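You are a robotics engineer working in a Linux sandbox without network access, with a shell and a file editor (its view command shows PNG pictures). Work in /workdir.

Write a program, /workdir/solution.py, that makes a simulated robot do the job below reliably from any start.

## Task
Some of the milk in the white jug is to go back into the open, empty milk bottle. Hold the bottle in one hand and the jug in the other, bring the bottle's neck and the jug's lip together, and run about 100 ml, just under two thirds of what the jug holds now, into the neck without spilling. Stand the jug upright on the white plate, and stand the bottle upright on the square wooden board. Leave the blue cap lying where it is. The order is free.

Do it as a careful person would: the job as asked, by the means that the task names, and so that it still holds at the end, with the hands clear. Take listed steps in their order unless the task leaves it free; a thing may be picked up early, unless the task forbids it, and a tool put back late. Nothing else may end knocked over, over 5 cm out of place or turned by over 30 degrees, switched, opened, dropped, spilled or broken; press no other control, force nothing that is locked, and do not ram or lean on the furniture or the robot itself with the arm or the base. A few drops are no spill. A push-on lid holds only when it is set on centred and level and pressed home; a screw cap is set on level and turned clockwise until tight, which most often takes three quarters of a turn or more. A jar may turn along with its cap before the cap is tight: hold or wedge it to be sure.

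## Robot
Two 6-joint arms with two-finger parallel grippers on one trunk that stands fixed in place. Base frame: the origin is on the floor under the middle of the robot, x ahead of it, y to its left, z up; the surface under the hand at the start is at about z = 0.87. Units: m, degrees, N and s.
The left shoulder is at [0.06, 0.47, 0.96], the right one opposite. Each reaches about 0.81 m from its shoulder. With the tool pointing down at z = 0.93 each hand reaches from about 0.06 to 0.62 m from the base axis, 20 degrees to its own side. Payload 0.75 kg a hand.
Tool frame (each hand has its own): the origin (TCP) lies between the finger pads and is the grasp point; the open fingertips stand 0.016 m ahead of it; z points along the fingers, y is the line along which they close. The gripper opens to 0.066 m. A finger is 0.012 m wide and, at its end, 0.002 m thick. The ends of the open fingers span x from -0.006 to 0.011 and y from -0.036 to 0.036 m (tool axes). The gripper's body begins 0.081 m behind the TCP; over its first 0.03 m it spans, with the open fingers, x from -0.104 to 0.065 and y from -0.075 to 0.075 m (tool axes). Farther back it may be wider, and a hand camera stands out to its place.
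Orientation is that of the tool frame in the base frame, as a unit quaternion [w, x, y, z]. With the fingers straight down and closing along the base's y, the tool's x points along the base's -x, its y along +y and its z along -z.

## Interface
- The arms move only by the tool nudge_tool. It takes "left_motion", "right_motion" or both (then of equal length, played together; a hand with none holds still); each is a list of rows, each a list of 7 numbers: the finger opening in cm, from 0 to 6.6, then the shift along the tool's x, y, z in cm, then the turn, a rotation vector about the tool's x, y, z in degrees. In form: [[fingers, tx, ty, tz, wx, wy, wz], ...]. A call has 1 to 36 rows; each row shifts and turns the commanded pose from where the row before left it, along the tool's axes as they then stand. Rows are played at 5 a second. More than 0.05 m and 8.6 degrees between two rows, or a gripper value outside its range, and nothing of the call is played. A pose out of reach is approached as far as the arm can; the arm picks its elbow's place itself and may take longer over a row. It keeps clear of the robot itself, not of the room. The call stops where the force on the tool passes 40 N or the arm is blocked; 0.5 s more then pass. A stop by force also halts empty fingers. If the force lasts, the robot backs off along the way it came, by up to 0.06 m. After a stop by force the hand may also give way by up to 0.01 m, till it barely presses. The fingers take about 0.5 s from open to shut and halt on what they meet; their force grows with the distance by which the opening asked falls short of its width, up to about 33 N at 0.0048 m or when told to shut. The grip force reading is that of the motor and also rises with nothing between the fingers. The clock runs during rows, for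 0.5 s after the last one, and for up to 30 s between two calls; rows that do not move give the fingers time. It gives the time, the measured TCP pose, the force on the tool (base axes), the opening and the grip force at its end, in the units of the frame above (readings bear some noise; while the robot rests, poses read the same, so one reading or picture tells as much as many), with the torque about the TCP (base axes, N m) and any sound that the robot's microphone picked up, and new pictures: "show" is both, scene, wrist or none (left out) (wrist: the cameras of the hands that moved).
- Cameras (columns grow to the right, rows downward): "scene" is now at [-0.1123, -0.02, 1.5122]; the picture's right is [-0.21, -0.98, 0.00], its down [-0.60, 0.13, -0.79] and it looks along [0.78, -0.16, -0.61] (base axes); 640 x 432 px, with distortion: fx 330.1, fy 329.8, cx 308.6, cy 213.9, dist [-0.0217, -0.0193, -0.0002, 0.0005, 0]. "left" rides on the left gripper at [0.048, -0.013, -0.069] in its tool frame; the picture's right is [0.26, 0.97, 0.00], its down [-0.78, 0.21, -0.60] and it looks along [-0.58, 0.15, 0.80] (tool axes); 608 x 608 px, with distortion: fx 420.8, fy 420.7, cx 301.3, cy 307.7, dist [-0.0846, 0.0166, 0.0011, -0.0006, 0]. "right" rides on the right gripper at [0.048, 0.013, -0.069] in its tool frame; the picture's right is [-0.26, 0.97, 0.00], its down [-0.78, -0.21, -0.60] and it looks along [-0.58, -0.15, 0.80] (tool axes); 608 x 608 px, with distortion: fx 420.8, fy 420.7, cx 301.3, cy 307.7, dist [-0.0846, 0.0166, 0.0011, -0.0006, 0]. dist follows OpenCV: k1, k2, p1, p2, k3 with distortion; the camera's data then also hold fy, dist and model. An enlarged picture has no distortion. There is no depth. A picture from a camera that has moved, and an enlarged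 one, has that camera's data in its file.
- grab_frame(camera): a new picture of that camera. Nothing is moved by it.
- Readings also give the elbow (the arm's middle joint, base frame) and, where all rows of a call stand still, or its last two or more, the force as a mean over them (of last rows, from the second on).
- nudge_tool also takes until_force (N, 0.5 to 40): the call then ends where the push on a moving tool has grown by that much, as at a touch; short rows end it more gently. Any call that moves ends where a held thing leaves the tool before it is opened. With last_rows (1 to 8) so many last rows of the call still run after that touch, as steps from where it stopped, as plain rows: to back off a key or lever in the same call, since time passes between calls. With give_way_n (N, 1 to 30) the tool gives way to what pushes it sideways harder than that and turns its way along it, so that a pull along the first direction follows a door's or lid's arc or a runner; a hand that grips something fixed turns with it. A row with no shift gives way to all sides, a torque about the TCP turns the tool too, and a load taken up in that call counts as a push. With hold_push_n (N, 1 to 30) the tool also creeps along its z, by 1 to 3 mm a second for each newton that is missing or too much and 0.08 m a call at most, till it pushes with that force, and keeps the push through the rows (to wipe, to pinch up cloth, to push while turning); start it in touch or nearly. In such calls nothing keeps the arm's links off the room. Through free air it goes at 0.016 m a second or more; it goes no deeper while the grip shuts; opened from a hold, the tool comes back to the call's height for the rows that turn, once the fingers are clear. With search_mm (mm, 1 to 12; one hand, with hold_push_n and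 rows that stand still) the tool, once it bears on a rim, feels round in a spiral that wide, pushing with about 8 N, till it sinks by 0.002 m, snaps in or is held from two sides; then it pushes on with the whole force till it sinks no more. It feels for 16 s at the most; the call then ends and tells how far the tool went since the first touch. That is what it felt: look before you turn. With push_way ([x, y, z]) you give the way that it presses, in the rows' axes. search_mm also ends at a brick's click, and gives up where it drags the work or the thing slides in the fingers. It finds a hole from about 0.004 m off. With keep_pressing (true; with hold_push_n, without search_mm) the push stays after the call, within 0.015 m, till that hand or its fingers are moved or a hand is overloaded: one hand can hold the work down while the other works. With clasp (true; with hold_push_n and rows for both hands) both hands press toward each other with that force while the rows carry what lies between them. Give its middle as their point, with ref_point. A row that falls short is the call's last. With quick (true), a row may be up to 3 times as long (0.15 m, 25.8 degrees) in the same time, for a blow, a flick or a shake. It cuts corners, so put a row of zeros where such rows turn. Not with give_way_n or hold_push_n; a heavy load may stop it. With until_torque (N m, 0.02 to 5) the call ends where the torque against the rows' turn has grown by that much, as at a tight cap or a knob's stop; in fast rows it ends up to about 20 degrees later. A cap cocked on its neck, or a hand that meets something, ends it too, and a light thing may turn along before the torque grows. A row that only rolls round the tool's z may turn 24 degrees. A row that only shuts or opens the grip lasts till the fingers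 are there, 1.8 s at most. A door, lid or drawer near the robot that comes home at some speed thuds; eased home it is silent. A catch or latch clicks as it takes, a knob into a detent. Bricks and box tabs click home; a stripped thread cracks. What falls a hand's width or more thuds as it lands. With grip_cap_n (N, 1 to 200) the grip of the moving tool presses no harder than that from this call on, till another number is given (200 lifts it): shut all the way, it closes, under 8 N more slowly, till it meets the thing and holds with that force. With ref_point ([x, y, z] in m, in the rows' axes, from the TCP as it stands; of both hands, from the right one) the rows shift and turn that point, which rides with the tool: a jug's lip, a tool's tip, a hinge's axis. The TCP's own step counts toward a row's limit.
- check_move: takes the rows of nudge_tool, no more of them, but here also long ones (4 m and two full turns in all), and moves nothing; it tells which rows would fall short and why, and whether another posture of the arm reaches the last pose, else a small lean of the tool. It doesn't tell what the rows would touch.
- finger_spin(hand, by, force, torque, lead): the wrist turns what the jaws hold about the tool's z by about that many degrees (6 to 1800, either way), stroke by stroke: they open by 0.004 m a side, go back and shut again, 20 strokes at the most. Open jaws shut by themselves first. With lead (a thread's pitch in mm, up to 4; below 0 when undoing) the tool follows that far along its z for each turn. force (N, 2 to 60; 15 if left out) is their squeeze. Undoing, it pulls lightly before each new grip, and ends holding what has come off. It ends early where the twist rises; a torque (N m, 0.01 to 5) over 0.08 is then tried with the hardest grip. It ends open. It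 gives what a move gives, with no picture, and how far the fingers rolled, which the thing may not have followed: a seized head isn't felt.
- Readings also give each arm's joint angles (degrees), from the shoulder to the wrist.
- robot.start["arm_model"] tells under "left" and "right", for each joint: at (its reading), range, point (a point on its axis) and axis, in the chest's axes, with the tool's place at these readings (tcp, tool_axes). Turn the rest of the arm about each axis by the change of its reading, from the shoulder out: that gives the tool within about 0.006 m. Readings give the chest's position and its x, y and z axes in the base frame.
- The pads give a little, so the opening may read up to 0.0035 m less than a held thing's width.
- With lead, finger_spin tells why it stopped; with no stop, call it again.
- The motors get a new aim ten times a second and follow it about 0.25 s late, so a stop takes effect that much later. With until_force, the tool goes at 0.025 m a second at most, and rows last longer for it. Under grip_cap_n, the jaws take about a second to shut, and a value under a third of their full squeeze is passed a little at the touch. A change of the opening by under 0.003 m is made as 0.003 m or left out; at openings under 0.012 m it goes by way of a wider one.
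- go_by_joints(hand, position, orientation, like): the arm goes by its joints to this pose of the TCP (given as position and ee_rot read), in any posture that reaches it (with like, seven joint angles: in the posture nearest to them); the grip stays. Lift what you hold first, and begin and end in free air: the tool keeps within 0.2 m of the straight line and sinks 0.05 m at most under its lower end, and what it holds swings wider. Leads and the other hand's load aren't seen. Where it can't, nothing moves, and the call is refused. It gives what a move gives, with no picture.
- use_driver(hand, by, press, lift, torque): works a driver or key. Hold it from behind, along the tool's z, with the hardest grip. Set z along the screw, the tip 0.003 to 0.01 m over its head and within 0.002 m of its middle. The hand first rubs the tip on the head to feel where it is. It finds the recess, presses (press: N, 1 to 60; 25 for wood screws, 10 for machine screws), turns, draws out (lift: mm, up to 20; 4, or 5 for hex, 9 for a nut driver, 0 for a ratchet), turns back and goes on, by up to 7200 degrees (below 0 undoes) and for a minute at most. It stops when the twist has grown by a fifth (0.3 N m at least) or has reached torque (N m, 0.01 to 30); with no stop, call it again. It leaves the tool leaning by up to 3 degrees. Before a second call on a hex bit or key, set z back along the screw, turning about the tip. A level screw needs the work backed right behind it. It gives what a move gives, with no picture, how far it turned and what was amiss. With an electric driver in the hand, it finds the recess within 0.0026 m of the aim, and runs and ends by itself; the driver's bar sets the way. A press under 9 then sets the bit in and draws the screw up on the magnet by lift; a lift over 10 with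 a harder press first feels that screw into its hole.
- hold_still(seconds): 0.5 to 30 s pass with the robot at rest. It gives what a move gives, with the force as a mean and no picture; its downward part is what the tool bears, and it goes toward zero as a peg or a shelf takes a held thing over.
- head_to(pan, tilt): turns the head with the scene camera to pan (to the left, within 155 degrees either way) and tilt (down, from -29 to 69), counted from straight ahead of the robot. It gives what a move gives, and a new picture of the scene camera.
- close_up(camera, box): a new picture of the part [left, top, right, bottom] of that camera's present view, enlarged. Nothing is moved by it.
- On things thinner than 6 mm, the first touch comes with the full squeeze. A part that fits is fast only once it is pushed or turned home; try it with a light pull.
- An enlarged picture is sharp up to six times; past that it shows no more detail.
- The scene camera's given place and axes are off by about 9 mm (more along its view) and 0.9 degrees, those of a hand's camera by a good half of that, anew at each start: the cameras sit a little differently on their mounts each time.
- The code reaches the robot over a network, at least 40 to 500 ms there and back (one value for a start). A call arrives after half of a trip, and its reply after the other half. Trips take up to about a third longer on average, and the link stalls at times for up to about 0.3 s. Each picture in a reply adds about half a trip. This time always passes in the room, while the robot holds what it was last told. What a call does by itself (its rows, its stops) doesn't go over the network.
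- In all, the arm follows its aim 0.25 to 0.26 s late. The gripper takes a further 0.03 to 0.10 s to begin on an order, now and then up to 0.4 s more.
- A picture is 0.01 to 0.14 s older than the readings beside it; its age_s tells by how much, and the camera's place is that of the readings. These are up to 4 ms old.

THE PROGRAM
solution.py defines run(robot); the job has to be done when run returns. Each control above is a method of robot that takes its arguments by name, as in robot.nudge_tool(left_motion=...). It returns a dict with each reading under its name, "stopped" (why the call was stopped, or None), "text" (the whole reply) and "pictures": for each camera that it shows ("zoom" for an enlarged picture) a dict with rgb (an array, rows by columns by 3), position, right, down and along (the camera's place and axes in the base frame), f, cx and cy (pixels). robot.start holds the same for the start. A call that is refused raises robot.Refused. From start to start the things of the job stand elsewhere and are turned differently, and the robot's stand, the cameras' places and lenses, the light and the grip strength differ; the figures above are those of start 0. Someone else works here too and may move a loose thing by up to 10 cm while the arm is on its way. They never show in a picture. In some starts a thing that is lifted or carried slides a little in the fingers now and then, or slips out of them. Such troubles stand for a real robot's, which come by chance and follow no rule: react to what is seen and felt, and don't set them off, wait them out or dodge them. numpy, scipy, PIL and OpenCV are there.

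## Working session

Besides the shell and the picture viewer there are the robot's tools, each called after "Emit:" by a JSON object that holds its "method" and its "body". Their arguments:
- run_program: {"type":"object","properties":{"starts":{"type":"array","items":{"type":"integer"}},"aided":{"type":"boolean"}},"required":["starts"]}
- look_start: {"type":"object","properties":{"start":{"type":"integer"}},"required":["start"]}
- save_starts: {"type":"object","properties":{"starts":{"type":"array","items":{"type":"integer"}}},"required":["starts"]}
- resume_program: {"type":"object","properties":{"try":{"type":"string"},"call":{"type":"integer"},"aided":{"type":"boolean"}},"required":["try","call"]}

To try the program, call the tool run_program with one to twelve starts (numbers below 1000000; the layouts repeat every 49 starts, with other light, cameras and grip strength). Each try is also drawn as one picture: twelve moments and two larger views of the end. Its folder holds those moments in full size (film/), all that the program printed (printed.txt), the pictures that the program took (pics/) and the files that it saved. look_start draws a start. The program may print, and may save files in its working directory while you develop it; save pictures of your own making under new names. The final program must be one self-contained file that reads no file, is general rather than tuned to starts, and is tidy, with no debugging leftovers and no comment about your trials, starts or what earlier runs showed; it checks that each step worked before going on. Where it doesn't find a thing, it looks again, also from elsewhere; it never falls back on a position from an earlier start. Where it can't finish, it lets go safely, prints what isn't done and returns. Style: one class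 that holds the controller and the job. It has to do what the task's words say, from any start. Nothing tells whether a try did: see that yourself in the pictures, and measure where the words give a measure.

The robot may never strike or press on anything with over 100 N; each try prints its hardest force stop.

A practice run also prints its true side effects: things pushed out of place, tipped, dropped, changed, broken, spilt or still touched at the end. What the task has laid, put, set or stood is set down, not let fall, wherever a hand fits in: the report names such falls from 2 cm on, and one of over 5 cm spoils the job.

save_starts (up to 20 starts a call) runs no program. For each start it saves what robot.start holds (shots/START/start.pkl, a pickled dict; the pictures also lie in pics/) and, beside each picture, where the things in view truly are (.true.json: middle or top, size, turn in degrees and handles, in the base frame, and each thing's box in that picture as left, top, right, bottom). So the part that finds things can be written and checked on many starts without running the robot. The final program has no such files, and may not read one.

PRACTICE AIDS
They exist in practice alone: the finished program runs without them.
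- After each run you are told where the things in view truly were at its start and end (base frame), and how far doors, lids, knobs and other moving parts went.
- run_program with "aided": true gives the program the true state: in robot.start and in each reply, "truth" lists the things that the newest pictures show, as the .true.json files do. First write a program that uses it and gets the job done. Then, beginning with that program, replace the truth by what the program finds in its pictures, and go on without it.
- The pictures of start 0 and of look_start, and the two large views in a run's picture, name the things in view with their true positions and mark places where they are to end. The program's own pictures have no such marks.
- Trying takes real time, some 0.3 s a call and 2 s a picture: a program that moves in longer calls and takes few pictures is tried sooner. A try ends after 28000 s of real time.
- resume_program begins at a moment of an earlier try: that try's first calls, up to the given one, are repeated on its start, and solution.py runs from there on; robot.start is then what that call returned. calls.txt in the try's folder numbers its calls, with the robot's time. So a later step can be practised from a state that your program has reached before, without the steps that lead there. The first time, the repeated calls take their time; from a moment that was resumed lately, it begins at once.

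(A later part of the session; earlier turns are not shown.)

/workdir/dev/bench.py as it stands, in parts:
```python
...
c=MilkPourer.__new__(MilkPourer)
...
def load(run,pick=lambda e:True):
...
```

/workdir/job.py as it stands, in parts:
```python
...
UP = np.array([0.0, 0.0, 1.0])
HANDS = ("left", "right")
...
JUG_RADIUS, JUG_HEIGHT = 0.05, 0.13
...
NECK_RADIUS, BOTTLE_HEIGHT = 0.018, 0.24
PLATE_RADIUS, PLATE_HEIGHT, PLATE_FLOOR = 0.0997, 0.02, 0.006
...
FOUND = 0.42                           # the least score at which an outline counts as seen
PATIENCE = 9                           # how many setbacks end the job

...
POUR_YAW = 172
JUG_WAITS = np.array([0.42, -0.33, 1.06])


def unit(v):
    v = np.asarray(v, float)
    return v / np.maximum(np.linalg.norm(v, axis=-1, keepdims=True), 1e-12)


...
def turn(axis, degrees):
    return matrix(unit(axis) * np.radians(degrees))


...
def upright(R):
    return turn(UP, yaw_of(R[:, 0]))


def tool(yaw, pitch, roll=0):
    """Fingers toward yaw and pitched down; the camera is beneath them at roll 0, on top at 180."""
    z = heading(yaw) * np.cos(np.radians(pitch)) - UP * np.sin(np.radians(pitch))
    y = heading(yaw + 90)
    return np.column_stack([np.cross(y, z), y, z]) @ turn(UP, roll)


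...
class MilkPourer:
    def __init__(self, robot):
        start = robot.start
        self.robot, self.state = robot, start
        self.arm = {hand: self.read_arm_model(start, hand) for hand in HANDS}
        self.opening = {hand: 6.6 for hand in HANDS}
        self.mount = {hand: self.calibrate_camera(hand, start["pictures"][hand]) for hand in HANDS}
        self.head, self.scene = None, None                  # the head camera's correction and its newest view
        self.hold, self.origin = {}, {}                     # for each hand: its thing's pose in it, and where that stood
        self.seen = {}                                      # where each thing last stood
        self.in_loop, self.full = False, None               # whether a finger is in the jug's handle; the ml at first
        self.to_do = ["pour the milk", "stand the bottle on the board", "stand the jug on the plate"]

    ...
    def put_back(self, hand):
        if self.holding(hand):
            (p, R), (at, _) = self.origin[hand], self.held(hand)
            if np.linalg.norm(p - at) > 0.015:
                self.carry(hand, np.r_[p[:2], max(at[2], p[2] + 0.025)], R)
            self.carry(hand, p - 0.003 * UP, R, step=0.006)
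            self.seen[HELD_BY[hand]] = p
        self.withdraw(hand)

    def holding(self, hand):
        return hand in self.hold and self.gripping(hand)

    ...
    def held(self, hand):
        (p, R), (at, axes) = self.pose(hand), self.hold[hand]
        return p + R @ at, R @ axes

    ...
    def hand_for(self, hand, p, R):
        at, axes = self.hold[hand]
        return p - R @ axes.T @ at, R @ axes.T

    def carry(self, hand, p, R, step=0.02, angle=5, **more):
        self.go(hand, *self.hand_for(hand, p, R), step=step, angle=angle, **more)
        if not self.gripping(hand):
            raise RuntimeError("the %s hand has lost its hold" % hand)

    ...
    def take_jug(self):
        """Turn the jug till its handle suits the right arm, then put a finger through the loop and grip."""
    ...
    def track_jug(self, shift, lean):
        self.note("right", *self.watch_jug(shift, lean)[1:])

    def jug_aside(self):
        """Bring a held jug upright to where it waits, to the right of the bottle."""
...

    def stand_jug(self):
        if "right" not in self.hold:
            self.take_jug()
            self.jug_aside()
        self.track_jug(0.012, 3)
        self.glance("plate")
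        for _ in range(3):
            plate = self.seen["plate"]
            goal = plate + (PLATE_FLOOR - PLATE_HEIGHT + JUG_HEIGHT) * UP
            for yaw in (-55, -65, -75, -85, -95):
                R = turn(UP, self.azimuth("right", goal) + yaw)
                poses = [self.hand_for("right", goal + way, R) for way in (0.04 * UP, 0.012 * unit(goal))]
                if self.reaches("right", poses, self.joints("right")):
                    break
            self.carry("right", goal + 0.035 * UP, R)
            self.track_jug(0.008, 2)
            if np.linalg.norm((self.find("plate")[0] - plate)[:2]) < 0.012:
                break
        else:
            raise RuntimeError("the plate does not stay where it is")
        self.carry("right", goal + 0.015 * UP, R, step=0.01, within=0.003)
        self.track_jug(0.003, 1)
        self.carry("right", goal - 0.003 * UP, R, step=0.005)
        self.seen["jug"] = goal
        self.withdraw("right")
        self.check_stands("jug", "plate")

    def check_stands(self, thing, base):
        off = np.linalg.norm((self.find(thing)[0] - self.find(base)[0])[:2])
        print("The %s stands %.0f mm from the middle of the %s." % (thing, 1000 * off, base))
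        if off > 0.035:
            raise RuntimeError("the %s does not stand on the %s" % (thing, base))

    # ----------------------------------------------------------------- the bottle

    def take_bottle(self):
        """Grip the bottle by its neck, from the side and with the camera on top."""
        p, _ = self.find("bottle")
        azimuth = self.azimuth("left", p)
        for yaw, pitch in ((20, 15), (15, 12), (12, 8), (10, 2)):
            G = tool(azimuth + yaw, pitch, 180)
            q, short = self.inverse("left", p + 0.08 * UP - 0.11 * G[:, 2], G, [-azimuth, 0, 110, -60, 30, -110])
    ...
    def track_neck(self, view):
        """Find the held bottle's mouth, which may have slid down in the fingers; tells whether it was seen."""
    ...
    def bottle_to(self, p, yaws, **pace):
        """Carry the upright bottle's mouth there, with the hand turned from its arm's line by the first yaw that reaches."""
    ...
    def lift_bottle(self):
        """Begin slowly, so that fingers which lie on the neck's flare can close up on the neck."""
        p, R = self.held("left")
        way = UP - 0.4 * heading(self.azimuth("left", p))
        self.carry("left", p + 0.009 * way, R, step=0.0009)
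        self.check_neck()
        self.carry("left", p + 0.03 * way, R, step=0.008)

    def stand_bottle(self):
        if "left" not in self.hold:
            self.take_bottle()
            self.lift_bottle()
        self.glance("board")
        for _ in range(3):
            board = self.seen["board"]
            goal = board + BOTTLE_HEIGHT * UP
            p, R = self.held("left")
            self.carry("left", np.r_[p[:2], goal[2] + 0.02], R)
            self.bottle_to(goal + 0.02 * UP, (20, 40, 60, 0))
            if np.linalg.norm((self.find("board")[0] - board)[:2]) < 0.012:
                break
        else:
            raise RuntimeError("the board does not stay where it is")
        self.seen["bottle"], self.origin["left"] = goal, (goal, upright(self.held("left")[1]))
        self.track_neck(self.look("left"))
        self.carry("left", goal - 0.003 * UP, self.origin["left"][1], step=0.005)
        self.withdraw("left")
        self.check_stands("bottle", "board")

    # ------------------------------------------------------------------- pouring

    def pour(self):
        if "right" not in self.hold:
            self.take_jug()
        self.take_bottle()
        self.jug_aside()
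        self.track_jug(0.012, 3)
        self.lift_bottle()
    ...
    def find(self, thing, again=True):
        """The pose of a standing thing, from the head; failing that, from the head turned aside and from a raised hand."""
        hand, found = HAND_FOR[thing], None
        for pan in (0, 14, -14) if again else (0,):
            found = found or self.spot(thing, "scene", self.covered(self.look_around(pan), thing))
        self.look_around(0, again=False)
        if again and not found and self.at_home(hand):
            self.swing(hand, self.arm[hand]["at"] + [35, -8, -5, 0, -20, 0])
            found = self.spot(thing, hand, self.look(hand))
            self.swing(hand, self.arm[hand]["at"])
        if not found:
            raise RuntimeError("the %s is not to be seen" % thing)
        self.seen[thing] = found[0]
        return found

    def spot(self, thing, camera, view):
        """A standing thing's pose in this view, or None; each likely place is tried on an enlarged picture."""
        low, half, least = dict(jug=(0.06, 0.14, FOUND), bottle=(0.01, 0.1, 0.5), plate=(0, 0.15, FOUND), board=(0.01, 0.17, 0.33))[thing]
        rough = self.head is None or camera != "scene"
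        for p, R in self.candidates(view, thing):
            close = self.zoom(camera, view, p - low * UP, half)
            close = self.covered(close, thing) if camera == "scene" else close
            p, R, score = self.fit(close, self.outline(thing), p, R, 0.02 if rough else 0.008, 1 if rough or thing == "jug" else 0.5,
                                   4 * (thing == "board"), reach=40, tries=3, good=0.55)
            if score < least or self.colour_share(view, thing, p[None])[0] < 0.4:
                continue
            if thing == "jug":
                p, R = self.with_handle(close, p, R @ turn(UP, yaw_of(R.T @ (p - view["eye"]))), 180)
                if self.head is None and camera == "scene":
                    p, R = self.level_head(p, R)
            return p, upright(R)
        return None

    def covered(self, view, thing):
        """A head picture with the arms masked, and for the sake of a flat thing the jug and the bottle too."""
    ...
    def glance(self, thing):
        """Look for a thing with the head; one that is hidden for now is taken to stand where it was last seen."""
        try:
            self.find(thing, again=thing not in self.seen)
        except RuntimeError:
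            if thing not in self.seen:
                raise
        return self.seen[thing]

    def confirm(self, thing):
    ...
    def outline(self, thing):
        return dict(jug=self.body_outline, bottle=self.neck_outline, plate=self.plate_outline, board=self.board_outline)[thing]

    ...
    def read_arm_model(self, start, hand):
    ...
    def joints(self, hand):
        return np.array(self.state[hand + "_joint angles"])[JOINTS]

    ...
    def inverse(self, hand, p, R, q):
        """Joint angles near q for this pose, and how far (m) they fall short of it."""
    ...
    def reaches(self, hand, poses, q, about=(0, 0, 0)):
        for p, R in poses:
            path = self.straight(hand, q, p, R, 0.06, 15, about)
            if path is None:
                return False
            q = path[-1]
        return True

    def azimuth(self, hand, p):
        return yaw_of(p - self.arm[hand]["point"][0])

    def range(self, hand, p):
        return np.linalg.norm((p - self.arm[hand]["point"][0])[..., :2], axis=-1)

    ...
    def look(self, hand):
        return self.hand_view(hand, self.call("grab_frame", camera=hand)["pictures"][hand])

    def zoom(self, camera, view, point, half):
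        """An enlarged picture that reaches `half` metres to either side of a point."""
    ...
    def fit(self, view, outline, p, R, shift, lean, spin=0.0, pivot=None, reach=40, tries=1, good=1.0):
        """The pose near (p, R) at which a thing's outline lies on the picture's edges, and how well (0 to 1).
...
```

View /workdir/dev/v.png

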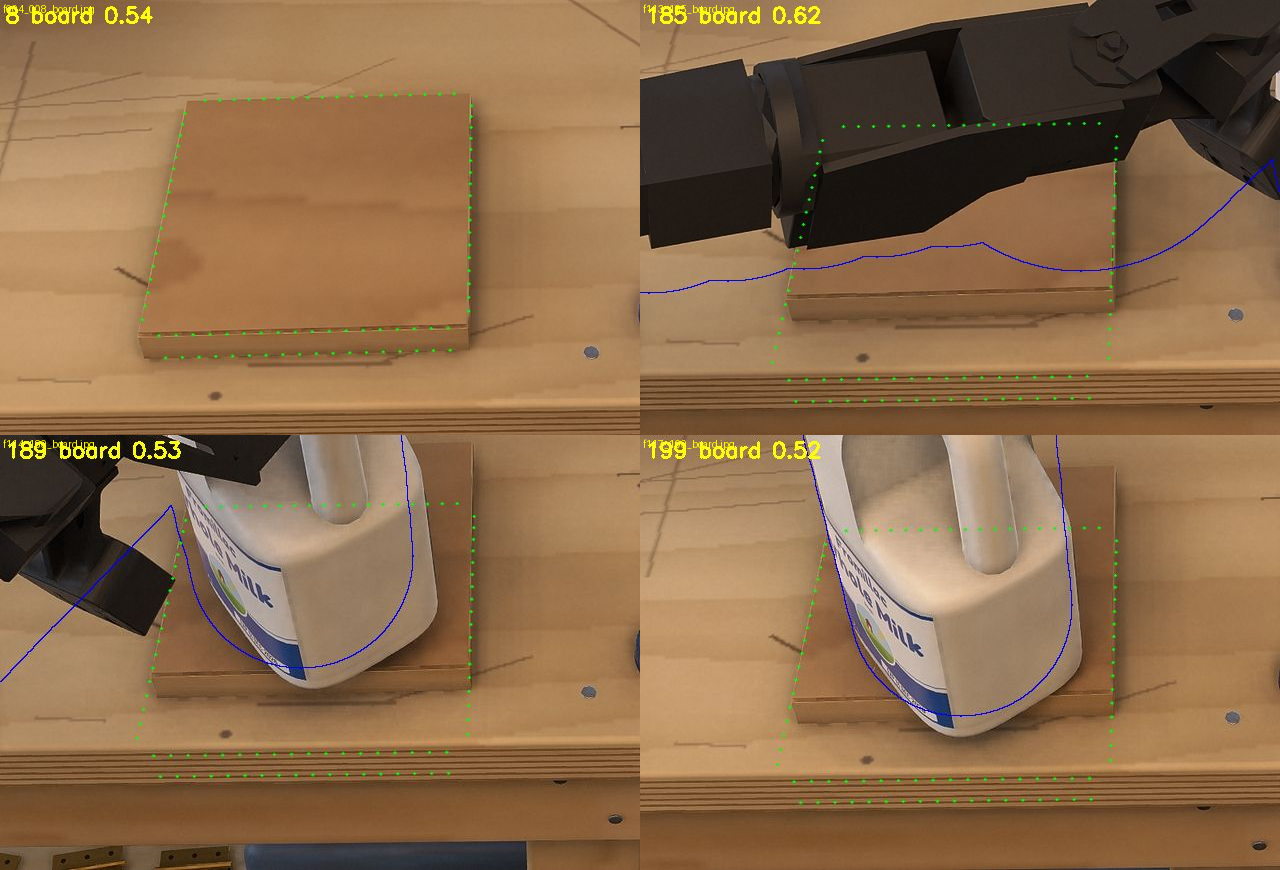

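```bash
cd /workdir; python - <<'E'
s=open('job.py').read()
def rep(a,b):
    global s
    assert s.count(a)==1,(s.count(a),a)
    s=s.replace(a,b)
a=s.index('    def stand_jug(self):'); b=s.index('    # ----------------------------------------------------------------- the bottle')
s=s[:a]+'''    def jug_over_plate(self):
        goal = self.seen["plate"] + (PLATE_FLOOR - PLATE_HEIGHT + JUG_HEIGHT) * UP
        for yaw in (-55, -65, -75, -85, -95):
            R = turn(UP, self.azimuth("right", goal) + yaw)
            poses = [self.hand_for("right", goal + way, R) for way in (0.04 * UP, 0.012 * unit(goal))]
            if self.reaches("right", poses, self.joints("right")):
                break
        self.carry("right", goal + 0.035 * UP, R)
        self.track_jug(0.008, 2)
        return goal, R

    def stand_jug(self):
        if "right" not in self.hold:
            self.take_jug()
            self.jug_aside()
        self.track_jug(0.012, 3)
        goal, R = self.hover("plate", self.jug_over_plate, self.jug_aside)
        self.carry("right", goal + 0.015 * UP, R, step=0.01, within=0.003)
        self.track_jug(0.003, 1)
        self.origin["right"] = goal, R
        self.put_back("right")
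        self.check_stands("jug", "plate")

'''+s[b:]
a=s.index('    def stand_bottle(self):'); b=s.index('    # ------------------------------------------------------------------- pouring')
s=s[:a]+'''    def bottle_over_board(self):
        goal, (p, R) = self.seen["board"] + BOTTLE_HEIGHT * UP, self.held("left")
        if p[2] < goal[2] + 0.02:
            self.carry("left", np.r_[p[:2], goal[2] + 0.02], R)
        self.bottle_to(goal + 0.02 * UP, (20, 40, 60, 0))
        self.track_neck(self.look("left"))
        return goal, upright(self.held("left")[1])

    def stand_bottle(self):
        if "left" not in self.hold:
            self.take_bottle()
            self.lift_bottle()
        self.origin["left"] = self.hover("board", self.bottle_over_board, lambda: self.bottle_to(BOTTLE_WAITS, (20, 40)))
        self.put_back("left")
        self.check_stands("bottle", "board")

'''+s[b:]
rep('''    def holding(self, hand):''','''    def hover(self, base, approach, aside):
        """Bring a held thing over its base; if that seems to have moved, look for it with the arm aside."""
        for _ in range(3):
            before = self.seen.get(base)
            if before is not None:
                pose = approach()
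                if self.stays(base):
                    return pose
            aside()
            self.find(base)
            if before is not None and np.linalg.norm(self.seen[base] - before) < 0.012:
                return approach()
        raise RuntimeError("the %s does not stay where it is" % base)

    def check_stands(self, thing, base):
        self.find(thing)
        if not self.stays(base):
            self.find(base)
        off = np.linalg.norm((self.seen[thing] - self.seen[base])[:2])
        print("The %s stands %.0f mm from the middle of the %s." % (thing, 1000 * off, base))
        if off > 0.03:
            raise RuntimeError("the %s does not stand on the %s" % (thing, base))

    def holding(self, hand):''')
rep('''            if np.linalg.norm(p - at) > 0.015:
                self.carry(hand, np.r_[p[:2], max(at[2], p[2] + 0.025)], R)
            self.carry(hand, p - 0.003 * UP, R, step=0.006)''','''            if np.linalg.norm((p - at)[:2]) > 0.015:
                self.carry(hand, np.r_[p[:2], max(at[2], p[2] + 0.025)], R)
            self.carry(hand, p - 0.003 * UP, R, step=0.005)''')
rep('''JUG_WAITS = np.array([0.42, -0.33, 1.06])
''','''JUG_WAITS = np.array([0.42, -0.33, 1.06])                 # where the held things are out of the way
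BOTTLE_WAITS = np.array([0.40, 0.52, 1.27])
''')
rep('''        self.seen = {}                                      # where each thing last stood
''','''        self.seen, self.turned = {}, {}                     # where each thing last stood, and how it was turned
''')
rep('''        self.seen[thing] = found[0]
        return found
''','''        self.seen[thing], self.turned[thing] = found
        return found

    def stays(self, base):
        """Whether the head sees the plate or the board where it last lay."""
        close = self.covered(self.zoom("scene", self.scene, self.seen[base], 0.16), base)
        return self.fit(close, self.outline(base), self.seen[base], self.turned[base], 0.001, 0.1, 0.3, reach=5)[2] > LOOK[base][2]
''')
rep('''        low, half, least = dict(jug=(0.06, 0.14, FOUND), bottle=(0.01, 0.1, 0.5), plate=(0, 0.15, FOUND), board=(0.01, 0.17, 0.33))[thing]
''','''        low, half, least = LOOK[thing]
''')
rep('''PATIENCE = 9 ''','''LOOK = dict(jug=(0.06, 0.14, FOUND), bottle=(0.01, 0.1, 0.5),   # a close-up's middle below the top, its half width, the least score
            plate=(0, 0.15, FOUND), board=(0.01, 0.17, 0.33))
PATIENCE = 9 ''')
rep('''        """Look for a thing with the head; one that is hidden for now is taken to stand where it was last seen."""
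        try:
            self.find(thing, again=thing not in self.seen)
        except RuntimeError:
            if thing not in self.seen:
                raise
        return self.seen[thing]
''','''        """Where the head sees a thing now; while an arm hides it, where it was seen a moment ago."""
        try:
            return self.find(thing, again=False)[0]
        except RuntimeError:
            return self.seen[thing]
''')
open('job.py','w').write(s)
E
cat > /tmp/a.py <<'E'
import sys; sys.path.insert(0,'/workdir/dev')
from bench import *
log=pickle.load(open('/workdir/runs/027_start9/log.pkl','rb'))
c.state=log[0]; c.arm={h:c.read_arm_model(log[0],h) for h in HANDS}
for b in ([0.354,0.08],[0.547,0.08],[0.354,0.46],[0.547,0.46],[0.3,0.5],[0.3,0.3],[0.64,0.0]):
  for pitch in (15,2):
    p=np.r_[b,1.15]; az=c.azimuth('left',p); G=tool(az+20,pitch,180); q,short=c.inverse('left',p,G,[-az,0,110,-60,30,-110])
    print(b,pitch,round(short,4),q.round(),[c.reaches('left',[(BOTTLE_WAITS,tool(c.azimuth('left',BOTTLE_WAITS)+y,pitch,180)),(p,G)],q) for y in (20,40)])
E
python /tmp/a.py
```

```text
[0.354, 0.08] 15 0.0 [ 65.  -7. 110. -81.  31. -91.] [True, True]
[0.354, 0.08] 2 0.0 [  66.   -6.  117. -116.   37.  -57.] [True, True]
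[0.547, 0.08] 15 0.0 [  47.   18.   77.  -68.   30. -107.] [True, True]
[0.547, 0.08] 2 0.0001 [  48.   18.   85. -109.   31.  -67.] [True, True]
[0.354, 0.46] 15 0.0 [ 32. -45. 137. -73.  51. -99.] [True, True]
[0.354, 0.46] 2 0.0 [ 35. -44. 146. -96.  53. -77.] [True, True]
[0.547, 0.46] 15 0.0 [ 13.  -8. 110. -81.  31. -91.] [True, True]
[0.547, 0.46] 2 0.0 [  14.   -6.  117. -116.   37.  -57.] [True, True]
[0.3, 0.5] 15 0.0 [  40.  -55.  141.  -73.   69. -100.] [True, True]
[0.3, 0.5] 2 0.0 [ 44. -55. 150. -89.  71. -86.] [True, True]
[0.3, 0.3] 15 0.0 [ 66. -45. 137. -73.  51. -99.] [True, True]
[0.3, 0.3] 2 0.0 [ 68. -44. 146. -96.  53. -77.] [True, True]
[0.64, 0.0] 15 0.0101 [  45.   55.   13.  -37.   43. -144.] [False, False]
[0.64, 0.0] 2 0.0 [  46.   50.   31.  -69.   29. -113.] [True, True]
```

```bash
cd /workdir; python -c "import job"
```

```text
(no output)
```

Emit:
{"method": "run_program", "body": {"starts": [3,4,6,7,11,13,14,15,16,18], "aided": true}}

```text
start 3: the program ran to its end; ended at 224 s after 184 calls; force stops 0; side effects: none; picture: runs/031_start3/film.png
truly, at the start (base frame, m): milk bottle middle [0.546, 0.096, 0.991], turned -46.0 degrees; plastic water jug middle [0.458, -0.255, 0.935], turned 78.0 degrees; side plate middle [0.67, -0.116, 0.88], turned 90.0 degrees; veneered panel middle [0.526, 0.287, 0.879], turned 107.0 degrees; dish cloth middle [0.432, -0.518, 0.871], its own corners [[0.526, -0.617, 0.871], [0.532, -0.429, 0.871], [0.344, -0.422, 0.871], [0.338, -0.61, 0.871]], 100% lying open; sandwich press switch middle [0.579, 0.44, 0.898], turned to -7.0 degrees (shut -7.0, open 7.0); packet of digestives middle [0.619, -0.53, 0.903], turned -100.0 degrees; sandwich press plate middle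 [0.693, 0.55, 0.963], turned to -0.0 degrees (shut 0.0, open 100.0)
truly, at the end (base frame, m): milk bottle middle [0.527, 0.283, 1.009], turned -30.0 degrees; plastic water jug middle [0.682, -0.123, 0.941], turned -35.0 degrees; side plate middle [0.67, -0.116, 0.88], turned 90.0 degrees; veneered panel middle [0.526, 0.287, 0.879], turned 107.0 degrees; dish cloth middle [0.432, -0.518, 0.871], its own corners [[0.526, -0.617, 0.871], [0.532, -0.429, 0.871], [0.344, -0.422, 0.871], [0.338, -0.61, 0.871]], 100% lying open; sandwich press switch middle [0.579, 0.44, 0.898], turned to -7.0 degrees (shut -7.0, open 7.0); packet of digestives middle [0.619, -0.53, 0.903], turned -100.0 degrees
truly, parts that move: sandwich press switch turns from -7 (shut) to 7 (open) degrees: -7 at the start, -7 to -7 on the way, -7 at the end; sandwich press plate turns from 0 (shut) to 100 (open) degrees: -0 at the start, -0 to -0 on the way, -0 at the end; radio volume knob turns from 0 (shut) to 270 (open) degrees: 0 at the start, 0 to 0 on the way, 0 at the end; radio tuning knob turns from 0 (shut) to 270 (open) degrees: 0 at the start, 0 to 0 on the way, 0 at the end; kitchen scale tare button slides from 0 (shut) to 2 (open) mm: -0 at the start, -0 to -0 on the way, -0 at the end
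Poured 99 of 172 ml.
The bottle stands 5 mm from the middle of the board.
The jug stands 4 mm from the middle of the plate.
The job is done.

start 4: the program ran to its end; ended at 170 s after 152 calls; force stops 0; side effects: none; picture: runs/031_start4/film.png
truly, at the start (base frame, m): milk bottle middle [0.509, -0.084, 0.991], turned 25.0 degrees; plastic water jug middle [0.41, -0.307, 0.935], turned 35.0 degrees; side plate middle [0.674, -0.302, 0.88], turned 105.0 degrees; veneered panel middle [0.536, 0.182, 0.879], turned 177.0 degrees; dish cloth middle [0.432, -0.568, 0.871], its own corners [[0.526, -0.667, 0.871], [0.532, -0.479, 0.871], [0.344, -0.472, 0.871], [0.338, -0.66, 0.871]], 100% lying open; sandwich press switch middle [0.579, 0.39, 0.898], turned to -7.0 degrees (shut -7.0, open 7.0); packet of digestives middle [0.619, -0.58, 0.903], turned -100.0 degrees; sandwich press plate middle [0.693, 0.5, 0.963], turned to -0.0 degrees (shut 0.0, open 100.0)
truly, at the end (base frame, m): milk bottle middle [0.543, 0.183, 1.009], turned 45.0 degrees; plastic water jug middle [0.683, -0.307, 0.941], turned -34.0 degrees; side plate middle [0.674, -0.302, 0.88], turned 105.0 degrees; veneered panel middle [0.536, 0.182, 0.879], turned 177.0 degrees; dish cloth middle [0.432, -0.568, 0.871], its own corners [[0.526, -0.667, 0.871], [0.532, -0.479, 0.871], [0.344, -0.472, 0.871], [0.338, -0.66, 0.871]], 100% lying open; sandwich press switch middle [0.579, 0.39, 0.898], turned to -7.0 degrees (shut -7.0, open 7.0); packet of digestives middle [0.619, -0.58, 0.903], turned -100.0 degrees; sandwich press plate middle [0.693, 0.5, 0.963], turned to -0.0 degrees (shut 0.0, open 100.0)
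truly, parts that move: sandwich press switch turns from -7 (shut) to 7 (open) degrees: -7 at the start, -7 to -7 on the way, -7 at the end; sandwich press plate turns from 0 (shut) to 100 (open) degrees: -0 at the start, -0 to -0 on the way, -0 at the end; radio volume knob turns from 0 (shut) to 270 (open) degrees: 0 at the start, 0 to 0 on the way, 0 at the end; radio tuning knob turns from 0 (shut) to 270 (open) degrees: 0 at the start, 0 to 0 on the way, 0 at the end; kitchen scale tare button slides from 0 (shut) to 2 (open) mm: -0 at the start, -0 to -0 on the way, -0 at the end
Poured 92 of 174 ml.
The bottle stands 4 mm from the middle of the board.
The jug stands 6 mm from the middle of the plate.
The job is done.

start 6: the program ran to its end; ended at 210 s after 185 calls; force stops 0; side effects: none; picture: runs/031_start6/film.png
truly, at the start (base frame, m): milk bottle middle [0.332, -0.036, 0.991], turned 64.0 degrees; plastic water jug middle [0.34, -0.282, 0.935], turned 175.0 degrees; side plate middle [0.609, -0.311, 0.88], turned 90.0 degrees; veneered panel middle [0.373, 0.183, 0.879], turned 62.0 degrees; dish cloth middle [0.382, -0.668, 0.871], its own corners [[0.476, -0.767, 0.871], [0.482, -0.579, 0.871], [0.294, -0.572, 0.871], [0.288, -0.76, 0.871]], 100% lying open; sandwich press switch middle [0.529, 0.29, 0.898], turned to -7.0 degrees (shut -7.0, open 7.0); sandwich press plate middle [0.643, 0.4, 0.963], turned to -0.0 degrees (shut 0.0, open 100.0); lid middle [0.32, -0.17, 0.877], turned 90.0 degrees; packet of digestives middle [0.569, -0.68, 0.903], turned -100.0 degrees; sandwich press middle [0.666, 0.4, 0.904], turned -90.0 degrees
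truly, at the end (base frame, m): milk bottle middle [0.374, 0.18, 1.009], turned 83.0 degrees; plastic water jug middle [0.619, -0.319, 0.941], turned -41.0 degrees; side plate middle [0.609, -0.311, 0.88], turned 90.0 degrees; veneered panel middle [0.373, 0.183, 0.879], turned 62.0 degrees; dish cloth middle [0.382, -0.668, 0.871], its own corners [[0.476, -0.767, 0.871], [0.482, -0.579, 0.871], [0.294, -0.572, 0.871], [0.288, -0.76, 0.871]], 100% lying open; sandwich press plate middle [0.643, 0.4, 0.963], turned to -0.0 degrees (shut 0.0, open 100.0); lid middle [0.32, -0.17, 0.877], turned 90.0 degrees; packet of digestives middle [0.569, -0.68, 0.903], turned -100.0 degrees; sandwich press middle [0.666, 0.4, 0.904], turned -90.0 degrees
truly, parts that move: sandwich press switch turns from -7 (shut) to 7 (open) degrees: -7 at the start, -7 to -7 on the way, -7 at the end; sandwich press plate turns from 0 (shut) to 100 (open) degrees: -0 at the start, -0 to -0 on the way, -0 at the end; kitchen scale tare button slides from 0 (shut) to 2 (open) mm: -0 at the start, -0 to -0 on the way, -0 at the end; radio volume knob turns from 0 (shut) to 270 (open) degrees: 0 at the start, 0 to 0 on the way, 0 at the end; radio tuning knob turns from 0 (shut) to 270 (open) degrees: 0 at the start, 0 to 0 on the way, 0 at the end
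Poured 106 of 174 ml.
The bottle stands 3 mm from the middle of the board.
The jug stands 4 mm from the middle of the plate.
The job is done.

start 7: the program ran to its end; ended at 215 s after 157 calls; force stops 0; side effects: none; picture: runs/031_start7/film.png
truly, at the start (base frame, m): milk bottle middle [0.527, -0.088, 0.991], turned 103.0 degrees; plastic water jug middle [0.41, -0.289, 0.935], turned 71.0 degrees; side plate middle [0.62, -0.296, 0.88], turned 90.0 degrees; veneered panel middle [0.434, 0.123, 0.879], turned -54.0 degrees; dish cloth middle [0.382, -0.668, 0.871], its own corners [[0.476, -0.767, 0.871], [0.482, -0.579, 0.871], [0.294, -0.572, 0.871], [0.288, -0.76, 0.871]], 100% lying open; sandwich press switch middle [0.529, 0.29, 0.898], turned to -7.0 degrees (shut -7.0, open 7.0); sandwich press plate middle [0.643, 0.4, 0.963], turned to -0.0 degrees (shut 0.0, open 100.0); lid middle [0.32, -0.17, 0.877], turned 90.0 degrees; packet of digestives middle [0.569, -0.68, 0.903], turned -100.0 degrees; sandwich press middle [0.666, 0.4, 0.904], turned -90.0 degrees
truly, at the end (base frame, m): milk bottle middle [0.433, 0.122, 1.009], turned 110.0 degrees; plastic water jug middle [0.634, -0.307, 0.941], turned -39.0 degrees; side plate middle [0.62, -0.296, 0.88], turned 90.0 degrees; veneered panel middle [0.434, 0.123, 0.879], turned -54.0 degrees; dish cloth middle [0.382, -0.668, 0.871], its own corners [[0.476, -0.767, 0.871], [0.482, -0.579, 0.871], [0.294, -0.572, 0.871], [0.288, -0.76, 0.871]], 100% lying open; sandwich press switch middle [0.529, 0.29, 0.898], turned to -7.0 degrees (shut -7.0, open 7.0); sandwich press plate middle [0.643, 0.4, 0.963], turned to -0.0 degrees (shut 0.0, open 100.0); lid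 middle [0.32, -0.17, 0.877], turned 90.0 degrees; packet of digestives middle [0.569, -0.68, 0.903], turned -100.0 degrees
truly, parts that move: sandwich press switch turns from -7 (shut) to 7 (open) degrees: -7 at the start, -7 to -7 on the way, -7 at the end; sandwich press plate turns from 0 (shut) to 100 (open) degrees: -0 at the start, -0 to -0 on the way, -0 at the end; kitchen scale tare button slides from 0 (shut) to 2 (open) mm: -0 at the start, -0 to -0 on the way, -0 at the end; radio volume knob turns from 0 (shut) to 270 (open) degrees: 0 at the start, 0 to 0 on the way, 0 at the end; radio tuning knob turns from 0 (shut) to 270 (open) degrees: 0 at the start, 0 to 0 on the way, 0 at the end
Poured 92 of 172 ml.
The bottle stands 4 mm from the middle of the board.
The jug stands 1 mm from the middle of the plate.
The job is done.

start 11: the program ran to its end; ended at 199 s after 189 calls; force stops 0; side effects: none; picture: runs/031_start11/film.png
truly, at the start (base frame, m): milk bottle middle [0.532, -0.068, 0.991], turned -67.0 degrees; plastic water jug middle [0.375, -0.18, 0.935], turned 74.0 degrees; side plate middle [0.612, -0.283, 0.88], turned 91.0 degrees; veneered panel middle [0.425, 0.191, 0.879], turned -32.0 degrees; dish cloth middle [0.382, -0.518, 0.871], its own corners [[0.476, -0.617, 0.871], [0.482, -0.429, 0.871], [0.294, -0.422, 0.871], [0.288, -0.61, 0.871]], 100% lying open; sandwich press switch middle [0.529, 0.44, 0.898], turned to -7.0 degrees (shut -7.0, open 7.0); packet of digestives middle [0.569, -0.53, 0.903], turned -100.0 degrees; sandwich press plate middle [0.643, 0.55, 0.963], turned to -0.0 degrees (shut 0.0, open 100.0); sandwich press middle [0.666, 0.55, 0.904], turned -90.0 degrees
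truly, at the end (base frame, m): milk bottle middle [0.425, 0.188, 1.009], turned -62.0 degrees; plastic water jug middle [0.625, -0.291, 0.941], turned -36.0 degrees; side plate middle [0.612, -0.283, 0.88], turned 91.0 degrees; veneered panel middle [0.425, 0.191, 0.879], turned -32.0 degrees; dish cloth middle [0.382, -0.518, 0.871], its own corners [[0.476, -0.617, 0.871], [0.482, -0.429, 0.871], [0.294, -0.422, 0.871], [0.288, -0.61, 0.871]], 100% lying open; sandwich press switch middle [0.529, 0.44, 0.898], turned to -7.0 degrees (shut -7.0, open 7.0); packet of digestives middle [0.568, -0.533, 0.903], turned -99.0 degrees; sandwich press plate middle [0.643, 0.55, 0.963], turned to -0.0 degrees (shut 0.0, open 100.0); sandwich press middle [0.666, 0.55, 0.904], turned -90.0 degrees
truly, parts that move: sandwich press switch turns from -7 (shut) to 7 (open) degrees: -7 at the start, -7 to -7 on the way, -7 at the end; sandwich press plate turns from 0 (shut) to 100 (open) degrees: -0 at the start, -0 to -0 on the way, -0 at the end; radio volume knob turns from 0 (shut) to 270 (open) degrees: 0 at the start, 0 to 0 on the way, 0 at the end; radio tuning knob turns from 0 (shut) to 270 (open) degrees: 0 at the start, 0 to 0 on the way, 0 at the end
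Poured 99 of 173 ml.
The bottle stands 5 mm from the middle of the board.
The jug stands 2 mm from the middle of the plate.
The job is done.

start 13: the program ran to its end; ended at 201 s after 191 calls; force stops 0; side effects: none; picture: runs/031_start13/film.png
truly, at the start (base frame, m): milk bottle middle [0.515, -0.006, 0.991], turned 24.0 degrees; plastic water jug middle [0.333, -0.308, 0.935], turned 50.0 degrees; side plate middle [0.602, -0.239, 0.88], turned -89.0 degrees; veneered panel middle [0.408, 0.302, 0.879], turned 177.0 degrees; dish cloth middle [0.382, -0.568, 0.871], its own corners [[0.476, -0.667, 0.871], [0.482, -0.479, 0.871], [0.294, -0.472, 0.871], [0.288, -0.66, 0.871]], 100% lying open; sandwich press switch middle [0.529, 0.39, 0.898], turned to -7.0 degrees (shut -7.0, open 7.0); packet of digestives middle [0.569, -0.58, 0.903], turned -100.0 degrees; sandwich press plate middle [0.643, 0.5, 0.963], turned to -0.0 degrees (shut 0.0, open 100.0); sandwich press middle [0.666, 0.5, 0.904], turned -90.0 degrees
truly, at the end (base frame, m): milk bottle middle [0.402, 0.301, 1.009], turned 43.0 degrees; plastic water jug middle [0.617, -0.25, 0.941], turned -36.0 degrees; side plate middle [0.602, -0.239, 0.88], turned -89.0 degrees; veneered panel middle [0.408, 0.302, 0.879], turned 176.0 degrees; dish cloth middle [0.382, -0.568, 0.871], its own corners [[0.476, -0.667, 0.871], [0.482, -0.479, 0.871], [0.294, -0.472, 0.871], [0.288, -0.66, 0.871]], 100% lying open; sandwich press plate middle [0.643, 0.5, 0.963], turned to -0.0 degrees (shut 0.0, open 100.0); packet of digestives middle [0.569, -0.58, 0.903], turned -100.0 degrees; sandwich press middle [0.666, 0.5, 0.904], turned -90.0 degrees
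truly, parts that move: sandwich press switch turns from -7 (shut) to 7 (open) degrees: -7 at the start, -7 to -7 on the way, -7 at the end; sandwich press plate turns from 0 (shut) to 100 (open) degrees: -0 at the start, -0 to -0 on the way, -0 at the end; radio volume knob turns from 0 (shut) to 270 (open) degrees: 0 at the start, 0 to 0 on the way, 0 at the end; kitchen scale tare button slides from 0 (shut) to 2 (open) mm: -0 at the start, -0 to -0 on the way, -0 at the end; radio tuning knob turns from 0 (shut) to 270 (open) degrees: 0 at the start, 0 to 0 on the way, 0 at the end
Poured 99 of 173 ml.
The bottle stands 8 mm from the middle of the board.
The jug stands 2 mm from the middle of the plate.
The job is done.

start 14: the program ran to its end; ended at 179 s after 132 calls; force stops 0; side effects: none; picture: runs/031_start14/film.png
truly, at the start (base frame, m): milk bottle middle [0.465, -0.009, 0.991], turned -21.0 degrees; plastic water jug middle [0.37, -0.261, 0.935], turned -3.0 degrees; side plate middle [0.607, -0.19, 0.88], turned 88.0 degrees; veneered panel middle [0.39, 0.217, 0.879], turned -113.0 degrees; dish cloth middle [0.382, -0.468, 0.871], its own corners [[0.476, -0.567, 0.871], [0.482, -0.379, 0.871], [0.294, -0.372, 0.871], [0.288, -0.56, 0.871]], 100% lying open; sandwich press switch middle [0.529, 0.49, 0.898], turned to -7.0 degrees (shut -7.0, open 7.0); packet of digestives middle [0.569, -0.48, 0.903], turned -100.0 degrees; sandwich press plate middle [0.643, 0.6, 0.963], turned to -0.0 degrees (shut 0.0, open 100.0)
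truly, at the end (base frame, m): milk bottle middle [0.395, 0.217, 1.009], turned -9.0 degrees; plastic water jug middle [0.622, -0.197, 0.941], turned -28.0 degrees; side plate middle [0.607, -0.19, 0.88], turned 88.0 degrees; veneered panel middle [0.39, 0.217, 0.879], turned -113.0 degrees; dish cloth middle [0.382, -0.468, 0.871], its own corners [[0.476, -0.567, 0.871], [0.482, -0.379, 0.871], [0.294, -0.372, 0.871], [0.288, -0.56, 0.871]], 100% lying open; sandwich press switch middle [0.529, 0.49, 0.898], turned to -7.0 degrees (shut -7.0, open 7.0); packet of digestives middle [0.569, -0.48, 0.903], turned -100.0 degrees; sandwich press plate middle [0.643, 0.6, 0.963], turned to -0.0 degrees (shut 0.0, open 100.0)
truly, parts that move: sandwich press switch turns from -7 (shut) to 7 (open) degrees: -7 at the start, -7 to -7 on the way, -7 at the end; sandwich press plate turns from 0 (shut) to 100 (open) degrees: -0 at the start, -0 to -0 on the way, -0 at the end; radio volume knob turns from 0 (shut) to 270 (open) degrees: 0 at the start, 0 to 0 on the way, 0 at the end; radio tuning knob turns from 0 (shut) to 270 (open) degrees: 0 at the start, 0 to 0 on the way, 0 at the end; kitchen scale tare button slides from 0 (shut) to 2 (open) mm: -0 at the start, -0 to -0 on the way, -0 at the end
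Poured 91 of 173 ml.
The bottle stands 3 mm from the middle of the board.
The jug stands 1 mm from the middle of the plate.
The job is done.

start 15: the program ran to its end; ended at 168 s after 103 calls; force stops 0; side effects: none; picture: runs/031_start15/film.png
truly, at the start (base frame, m): milk bottle middle [0.393, 0.043, 0.991], turned -8.0 degrees; plastic water jug middle [0.43, -0.276, 0.935], turned 106.0 degrees; side plate middle [0.62, -0.153, 0.88], turned 90.0 degrees; veneered panel middle [0.36, 0.303, 0.879], turned -84.0 degrees; dish cloth middle [0.382, -0.568, 0.871], its own corners [[0.476, -0.667, 0.871], [0.482, -0.479, 0.871], [0.294, -0.472, 0.871], [0.288, -0.66, 0.871]], 100% lying open; sandwich press switch middle [0.529, 0.39, 0.898], turned to -7.0 degrees (shut -7.0, open 7.0); packet of digestives middle [0.569, -0.58, 0.903], turned -100.0 degrees; sandwich press plate middle [0.643, 0.5, 0.963], turned to -0.0 degrees (shut 0.0, open 100.0); sandwich press middle [0.666, 0.5, 0.904], turned -90.0 degrees
truly, at the end (base frame, m): milk bottle middle [0.393, 0.043, 0.991], turned -8.0 degrees; plastic water jug middle [0.448, -0.292, 0.935], turned -27.0 degrees; side plate middle [0.62, -0.153, 0.88], turned 90.0 degrees; veneered panel middle [0.36, 0.303, 0.879], turned -84.0 degrees; dish cloth middle [0.382, -0.568, 0.871], its own corners [[0.476, -0.667, 0.871], [0.482, -0.479, 0.871], [0.294, -0.472, 0.871], [0.288, -0.66, 0.871]], 100% lying open; sandwich press switch middle [0.529, 0.39, 0.898], turned to -7.0 degrees (shut -7.0, open 7.0); packet of digestives middle [0.569, -0.58, 0.903], turned -100.0 degrees; sandwich press plate middle [0.643, 0.5, 0.963], turned to -0.0 degrees (shut 0.0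, open 100.0)
truly, parts that move: sandwich press switch turns from -7 (shut) to 7 (open) degrees: -7 at the start, -7 to -7 on the way, -7 at the end; sandwich press plate turns from 0 (shut) to 100 (open) degrees: -0 at the start, -0 to -0 on the way, -0 at the end; radio tuning knob turns from 0 (shut) to 270 (open) degrees: 0 at the start, 0 to 0 on the way, 0 at the end; radio volume knob turns from 0 (shut) to 270 (open) degrees: 0 at the start, 0 to 0 on the way, 0 at the end
Trouble: the left hand's camera does not see what it expects
Trouble: the left hand's camera does not see what it expects
Trouble: the left hand's camera does not see what it expects
Not done: pour the milk; stand the bottle on the board; stand the jug on the plate

start 16: the program ran to its end; ended at 139 s after 92 calls; force stops 0; side effects: none; picture: runs/031_start16/film.png
truly, at the start (base frame, m): milk bottle middle [0.451, -0.027, 0.991], turned -15.0 degrees; plastic water jug middle [0.405, -0.24, 0.935], turned -42.0 degrees; side plate middle [0.684, -0.155, 0.88], turned -1.0 degrees; veneered panel middle [0.381, 0.239, 0.879], turned -95.0 degrees; dish cloth middle [0.382, -0.518, 0.871], its own corners [[0.476, -0.617, 0.871], [0.482, -0.429, 0.871], [0.294, -0.422, 0.871], [0.288, -0.61, 0.871]], 100% lying open; sandwich press switch middle [0.529, 0.44, 0.898], turned to -7.0 degrees (shut -7.0, open 7.0); packet of digestives middle [0.569, -0.53, 0.903], turned -100.0 degrees; sandwich press plate middle [0.643, 0.55, 0.963], turned to -0.0 degrees (shut 0.0, open 100.0); sandwich press middle [0.666, 0.55, 0.904], turned -90.0 degrees
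truly, at the end (base frame, m): milk bottle middle [0.451, -0.027, 0.991], turned -15.0 degrees; plastic water jug middle [0.405, -0.231, 0.935], turned -42.0 degrees; side plate middle [0.684, -0.155, 0.88], turned -1.0 degrees; veneered panel middle [0.381, 0.239, 0.879], turned -95.0 degrees; dish cloth middle [0.382, -0.518, 0.871], its own corners [[0.476, -0.617, 0.871], [0.482, -0.429, 0.871], [0.294, -0.422, 0.871], [0.288, -0.61, 0.871]], 100% lying open; sandwich press switch middle [0.529, 0.44, 0.898], turned to -7.0 degrees (shut -7.0, open 7.0); packet of digestives middle [0.569, -0.53, 0.903], turned -100.0 degrees; sandwich press plate middle [0.643, 0.55, 0.963], turned to -0.0 degrees (shut 0.0, open 100.0)
truly, parts that move: sandwich press switch turns from -7 (shut) to 7 (open) degrees: -7 at the start, -7 to -7 on the way, -7 at the end; sandwich press plate turns from 0 (shut) to 100 (open) degrees: -0 at the start, -0 to -0 on the way, -0 at the end; radio volume knob turns from 0 (shut) to 270 (open) degrees: 0 at the start, 0 to 0 on the way, 0 at the end; radio tuning knob turns from 0 (shut) to 270 (open) degrees: 0 at the start, 0 to 0 on the way, 0 at the end; kitchen scale tare button slides from 0 (shut) to 2 (open) mm: -0 at the start, -0 to -0 on the way, -0 at the end
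Trouble: the left hand's camera does not see what it expects
Trouble: the left hand's camera does not see what it expects
Trouble: the left hand's camera does not see what it expects
Not done: pour the milk; stand the bottle on the board; stand the jug on the plate

start 18: the program ran to its end; ended at 328 s after 210 calls; force stops 0; side effects: none; picture: runs/031_start18/film.png
truly, at the start (base frame, m): milk bottle middle [0.375, 0.049, 0.991], turned -99.0 degrees; plastic water jug middle [0.452, -0.299, 0.935], turned 148.0 degrees; side plate middle [0.67, -0.169, 0.88], turned 90.0 degrees; veneered panel middle [0.474, 0.226, 0.879], turned 16.0 degrees; dish cloth middle [0.432, -0.568, 0.871], its own corners [[0.526, -0.667, 0.871], [0.532, -0.479, 0.871], [0.344, -0.472, 0.871], [0.338, -0.66, 0.871]], 100% lying open; sandwich press switch middle [0.579, 0.39, 0.898], turned to -7.0 degrees (shut -7.0, open 7.0); packet of digestives middle [0.619, -0.58, 0.903], turned -100.0 degrees; sandwich press plate middle [0.693, 0.5, 0.963], turned to -0.0 degrees (shut 0.0, open 100.0)
truly, at the end (base frame, m): milk bottle middle [0.478, 0.221, 1.009], turned -77.0 degrees; plastic water jug middle [0.683, -0.179, 0.941], turned -37.0 degrees; side plate middle [0.67, -0.169, 0.88], turned 90.0 degrees; veneered panel middle [0.474, 0.226, 0.879], turned 16.0 degrees; dish cloth middle [0.432, -0.568, 0.871], its own corners [[0.526, -0.667, 0.871], [0.532, -0.479, 0.871], [0.344, -0.472, 0.871], [0.338, -0.66, 0.871]], 100% lying open; sandwich press switch middle [0.579, 0.39, 0.898], turned to -7.0 degrees (shut -7.0, open 7.0); sandwich press plate middle [0.693, 0.5, 0.963], turned to -0.0 degrees (shut 0.0, open 100.0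); packet of digestives middle [0.619, -0.58, 0.903], turned -100.0 degrees
truly, parts that move: sandwich press switch turns from -7 (shut) to 7 (open) degrees: -7 at the start, -7 to -7 on the way, -7 at the end; sandwich press plate turns from 0 (shut) to 100 (open) degrees: -0 at the start, -0 to -0 on the way, -0 at the end; radio tuning knob turns from 0 (shut) to 270 (open) degrees: 0 at the start, 0 to 0 on the way, 0 at the end; radio volume knob turns from 0 (shut) to 270 (open) degrees: 0 at the start, 0 to 0 on the way, 0 at the end; kitchen scale tare button slides from 0 (shut) to 2 (open) mm: -0 at the start, -0 to -0 on the way, -0 at the end
Poured 107 of 173 ml.
The bottle stands 7 mm from the middle of the board.
The jug stands 1 mm from the middle of the plate.
The job is done.
```

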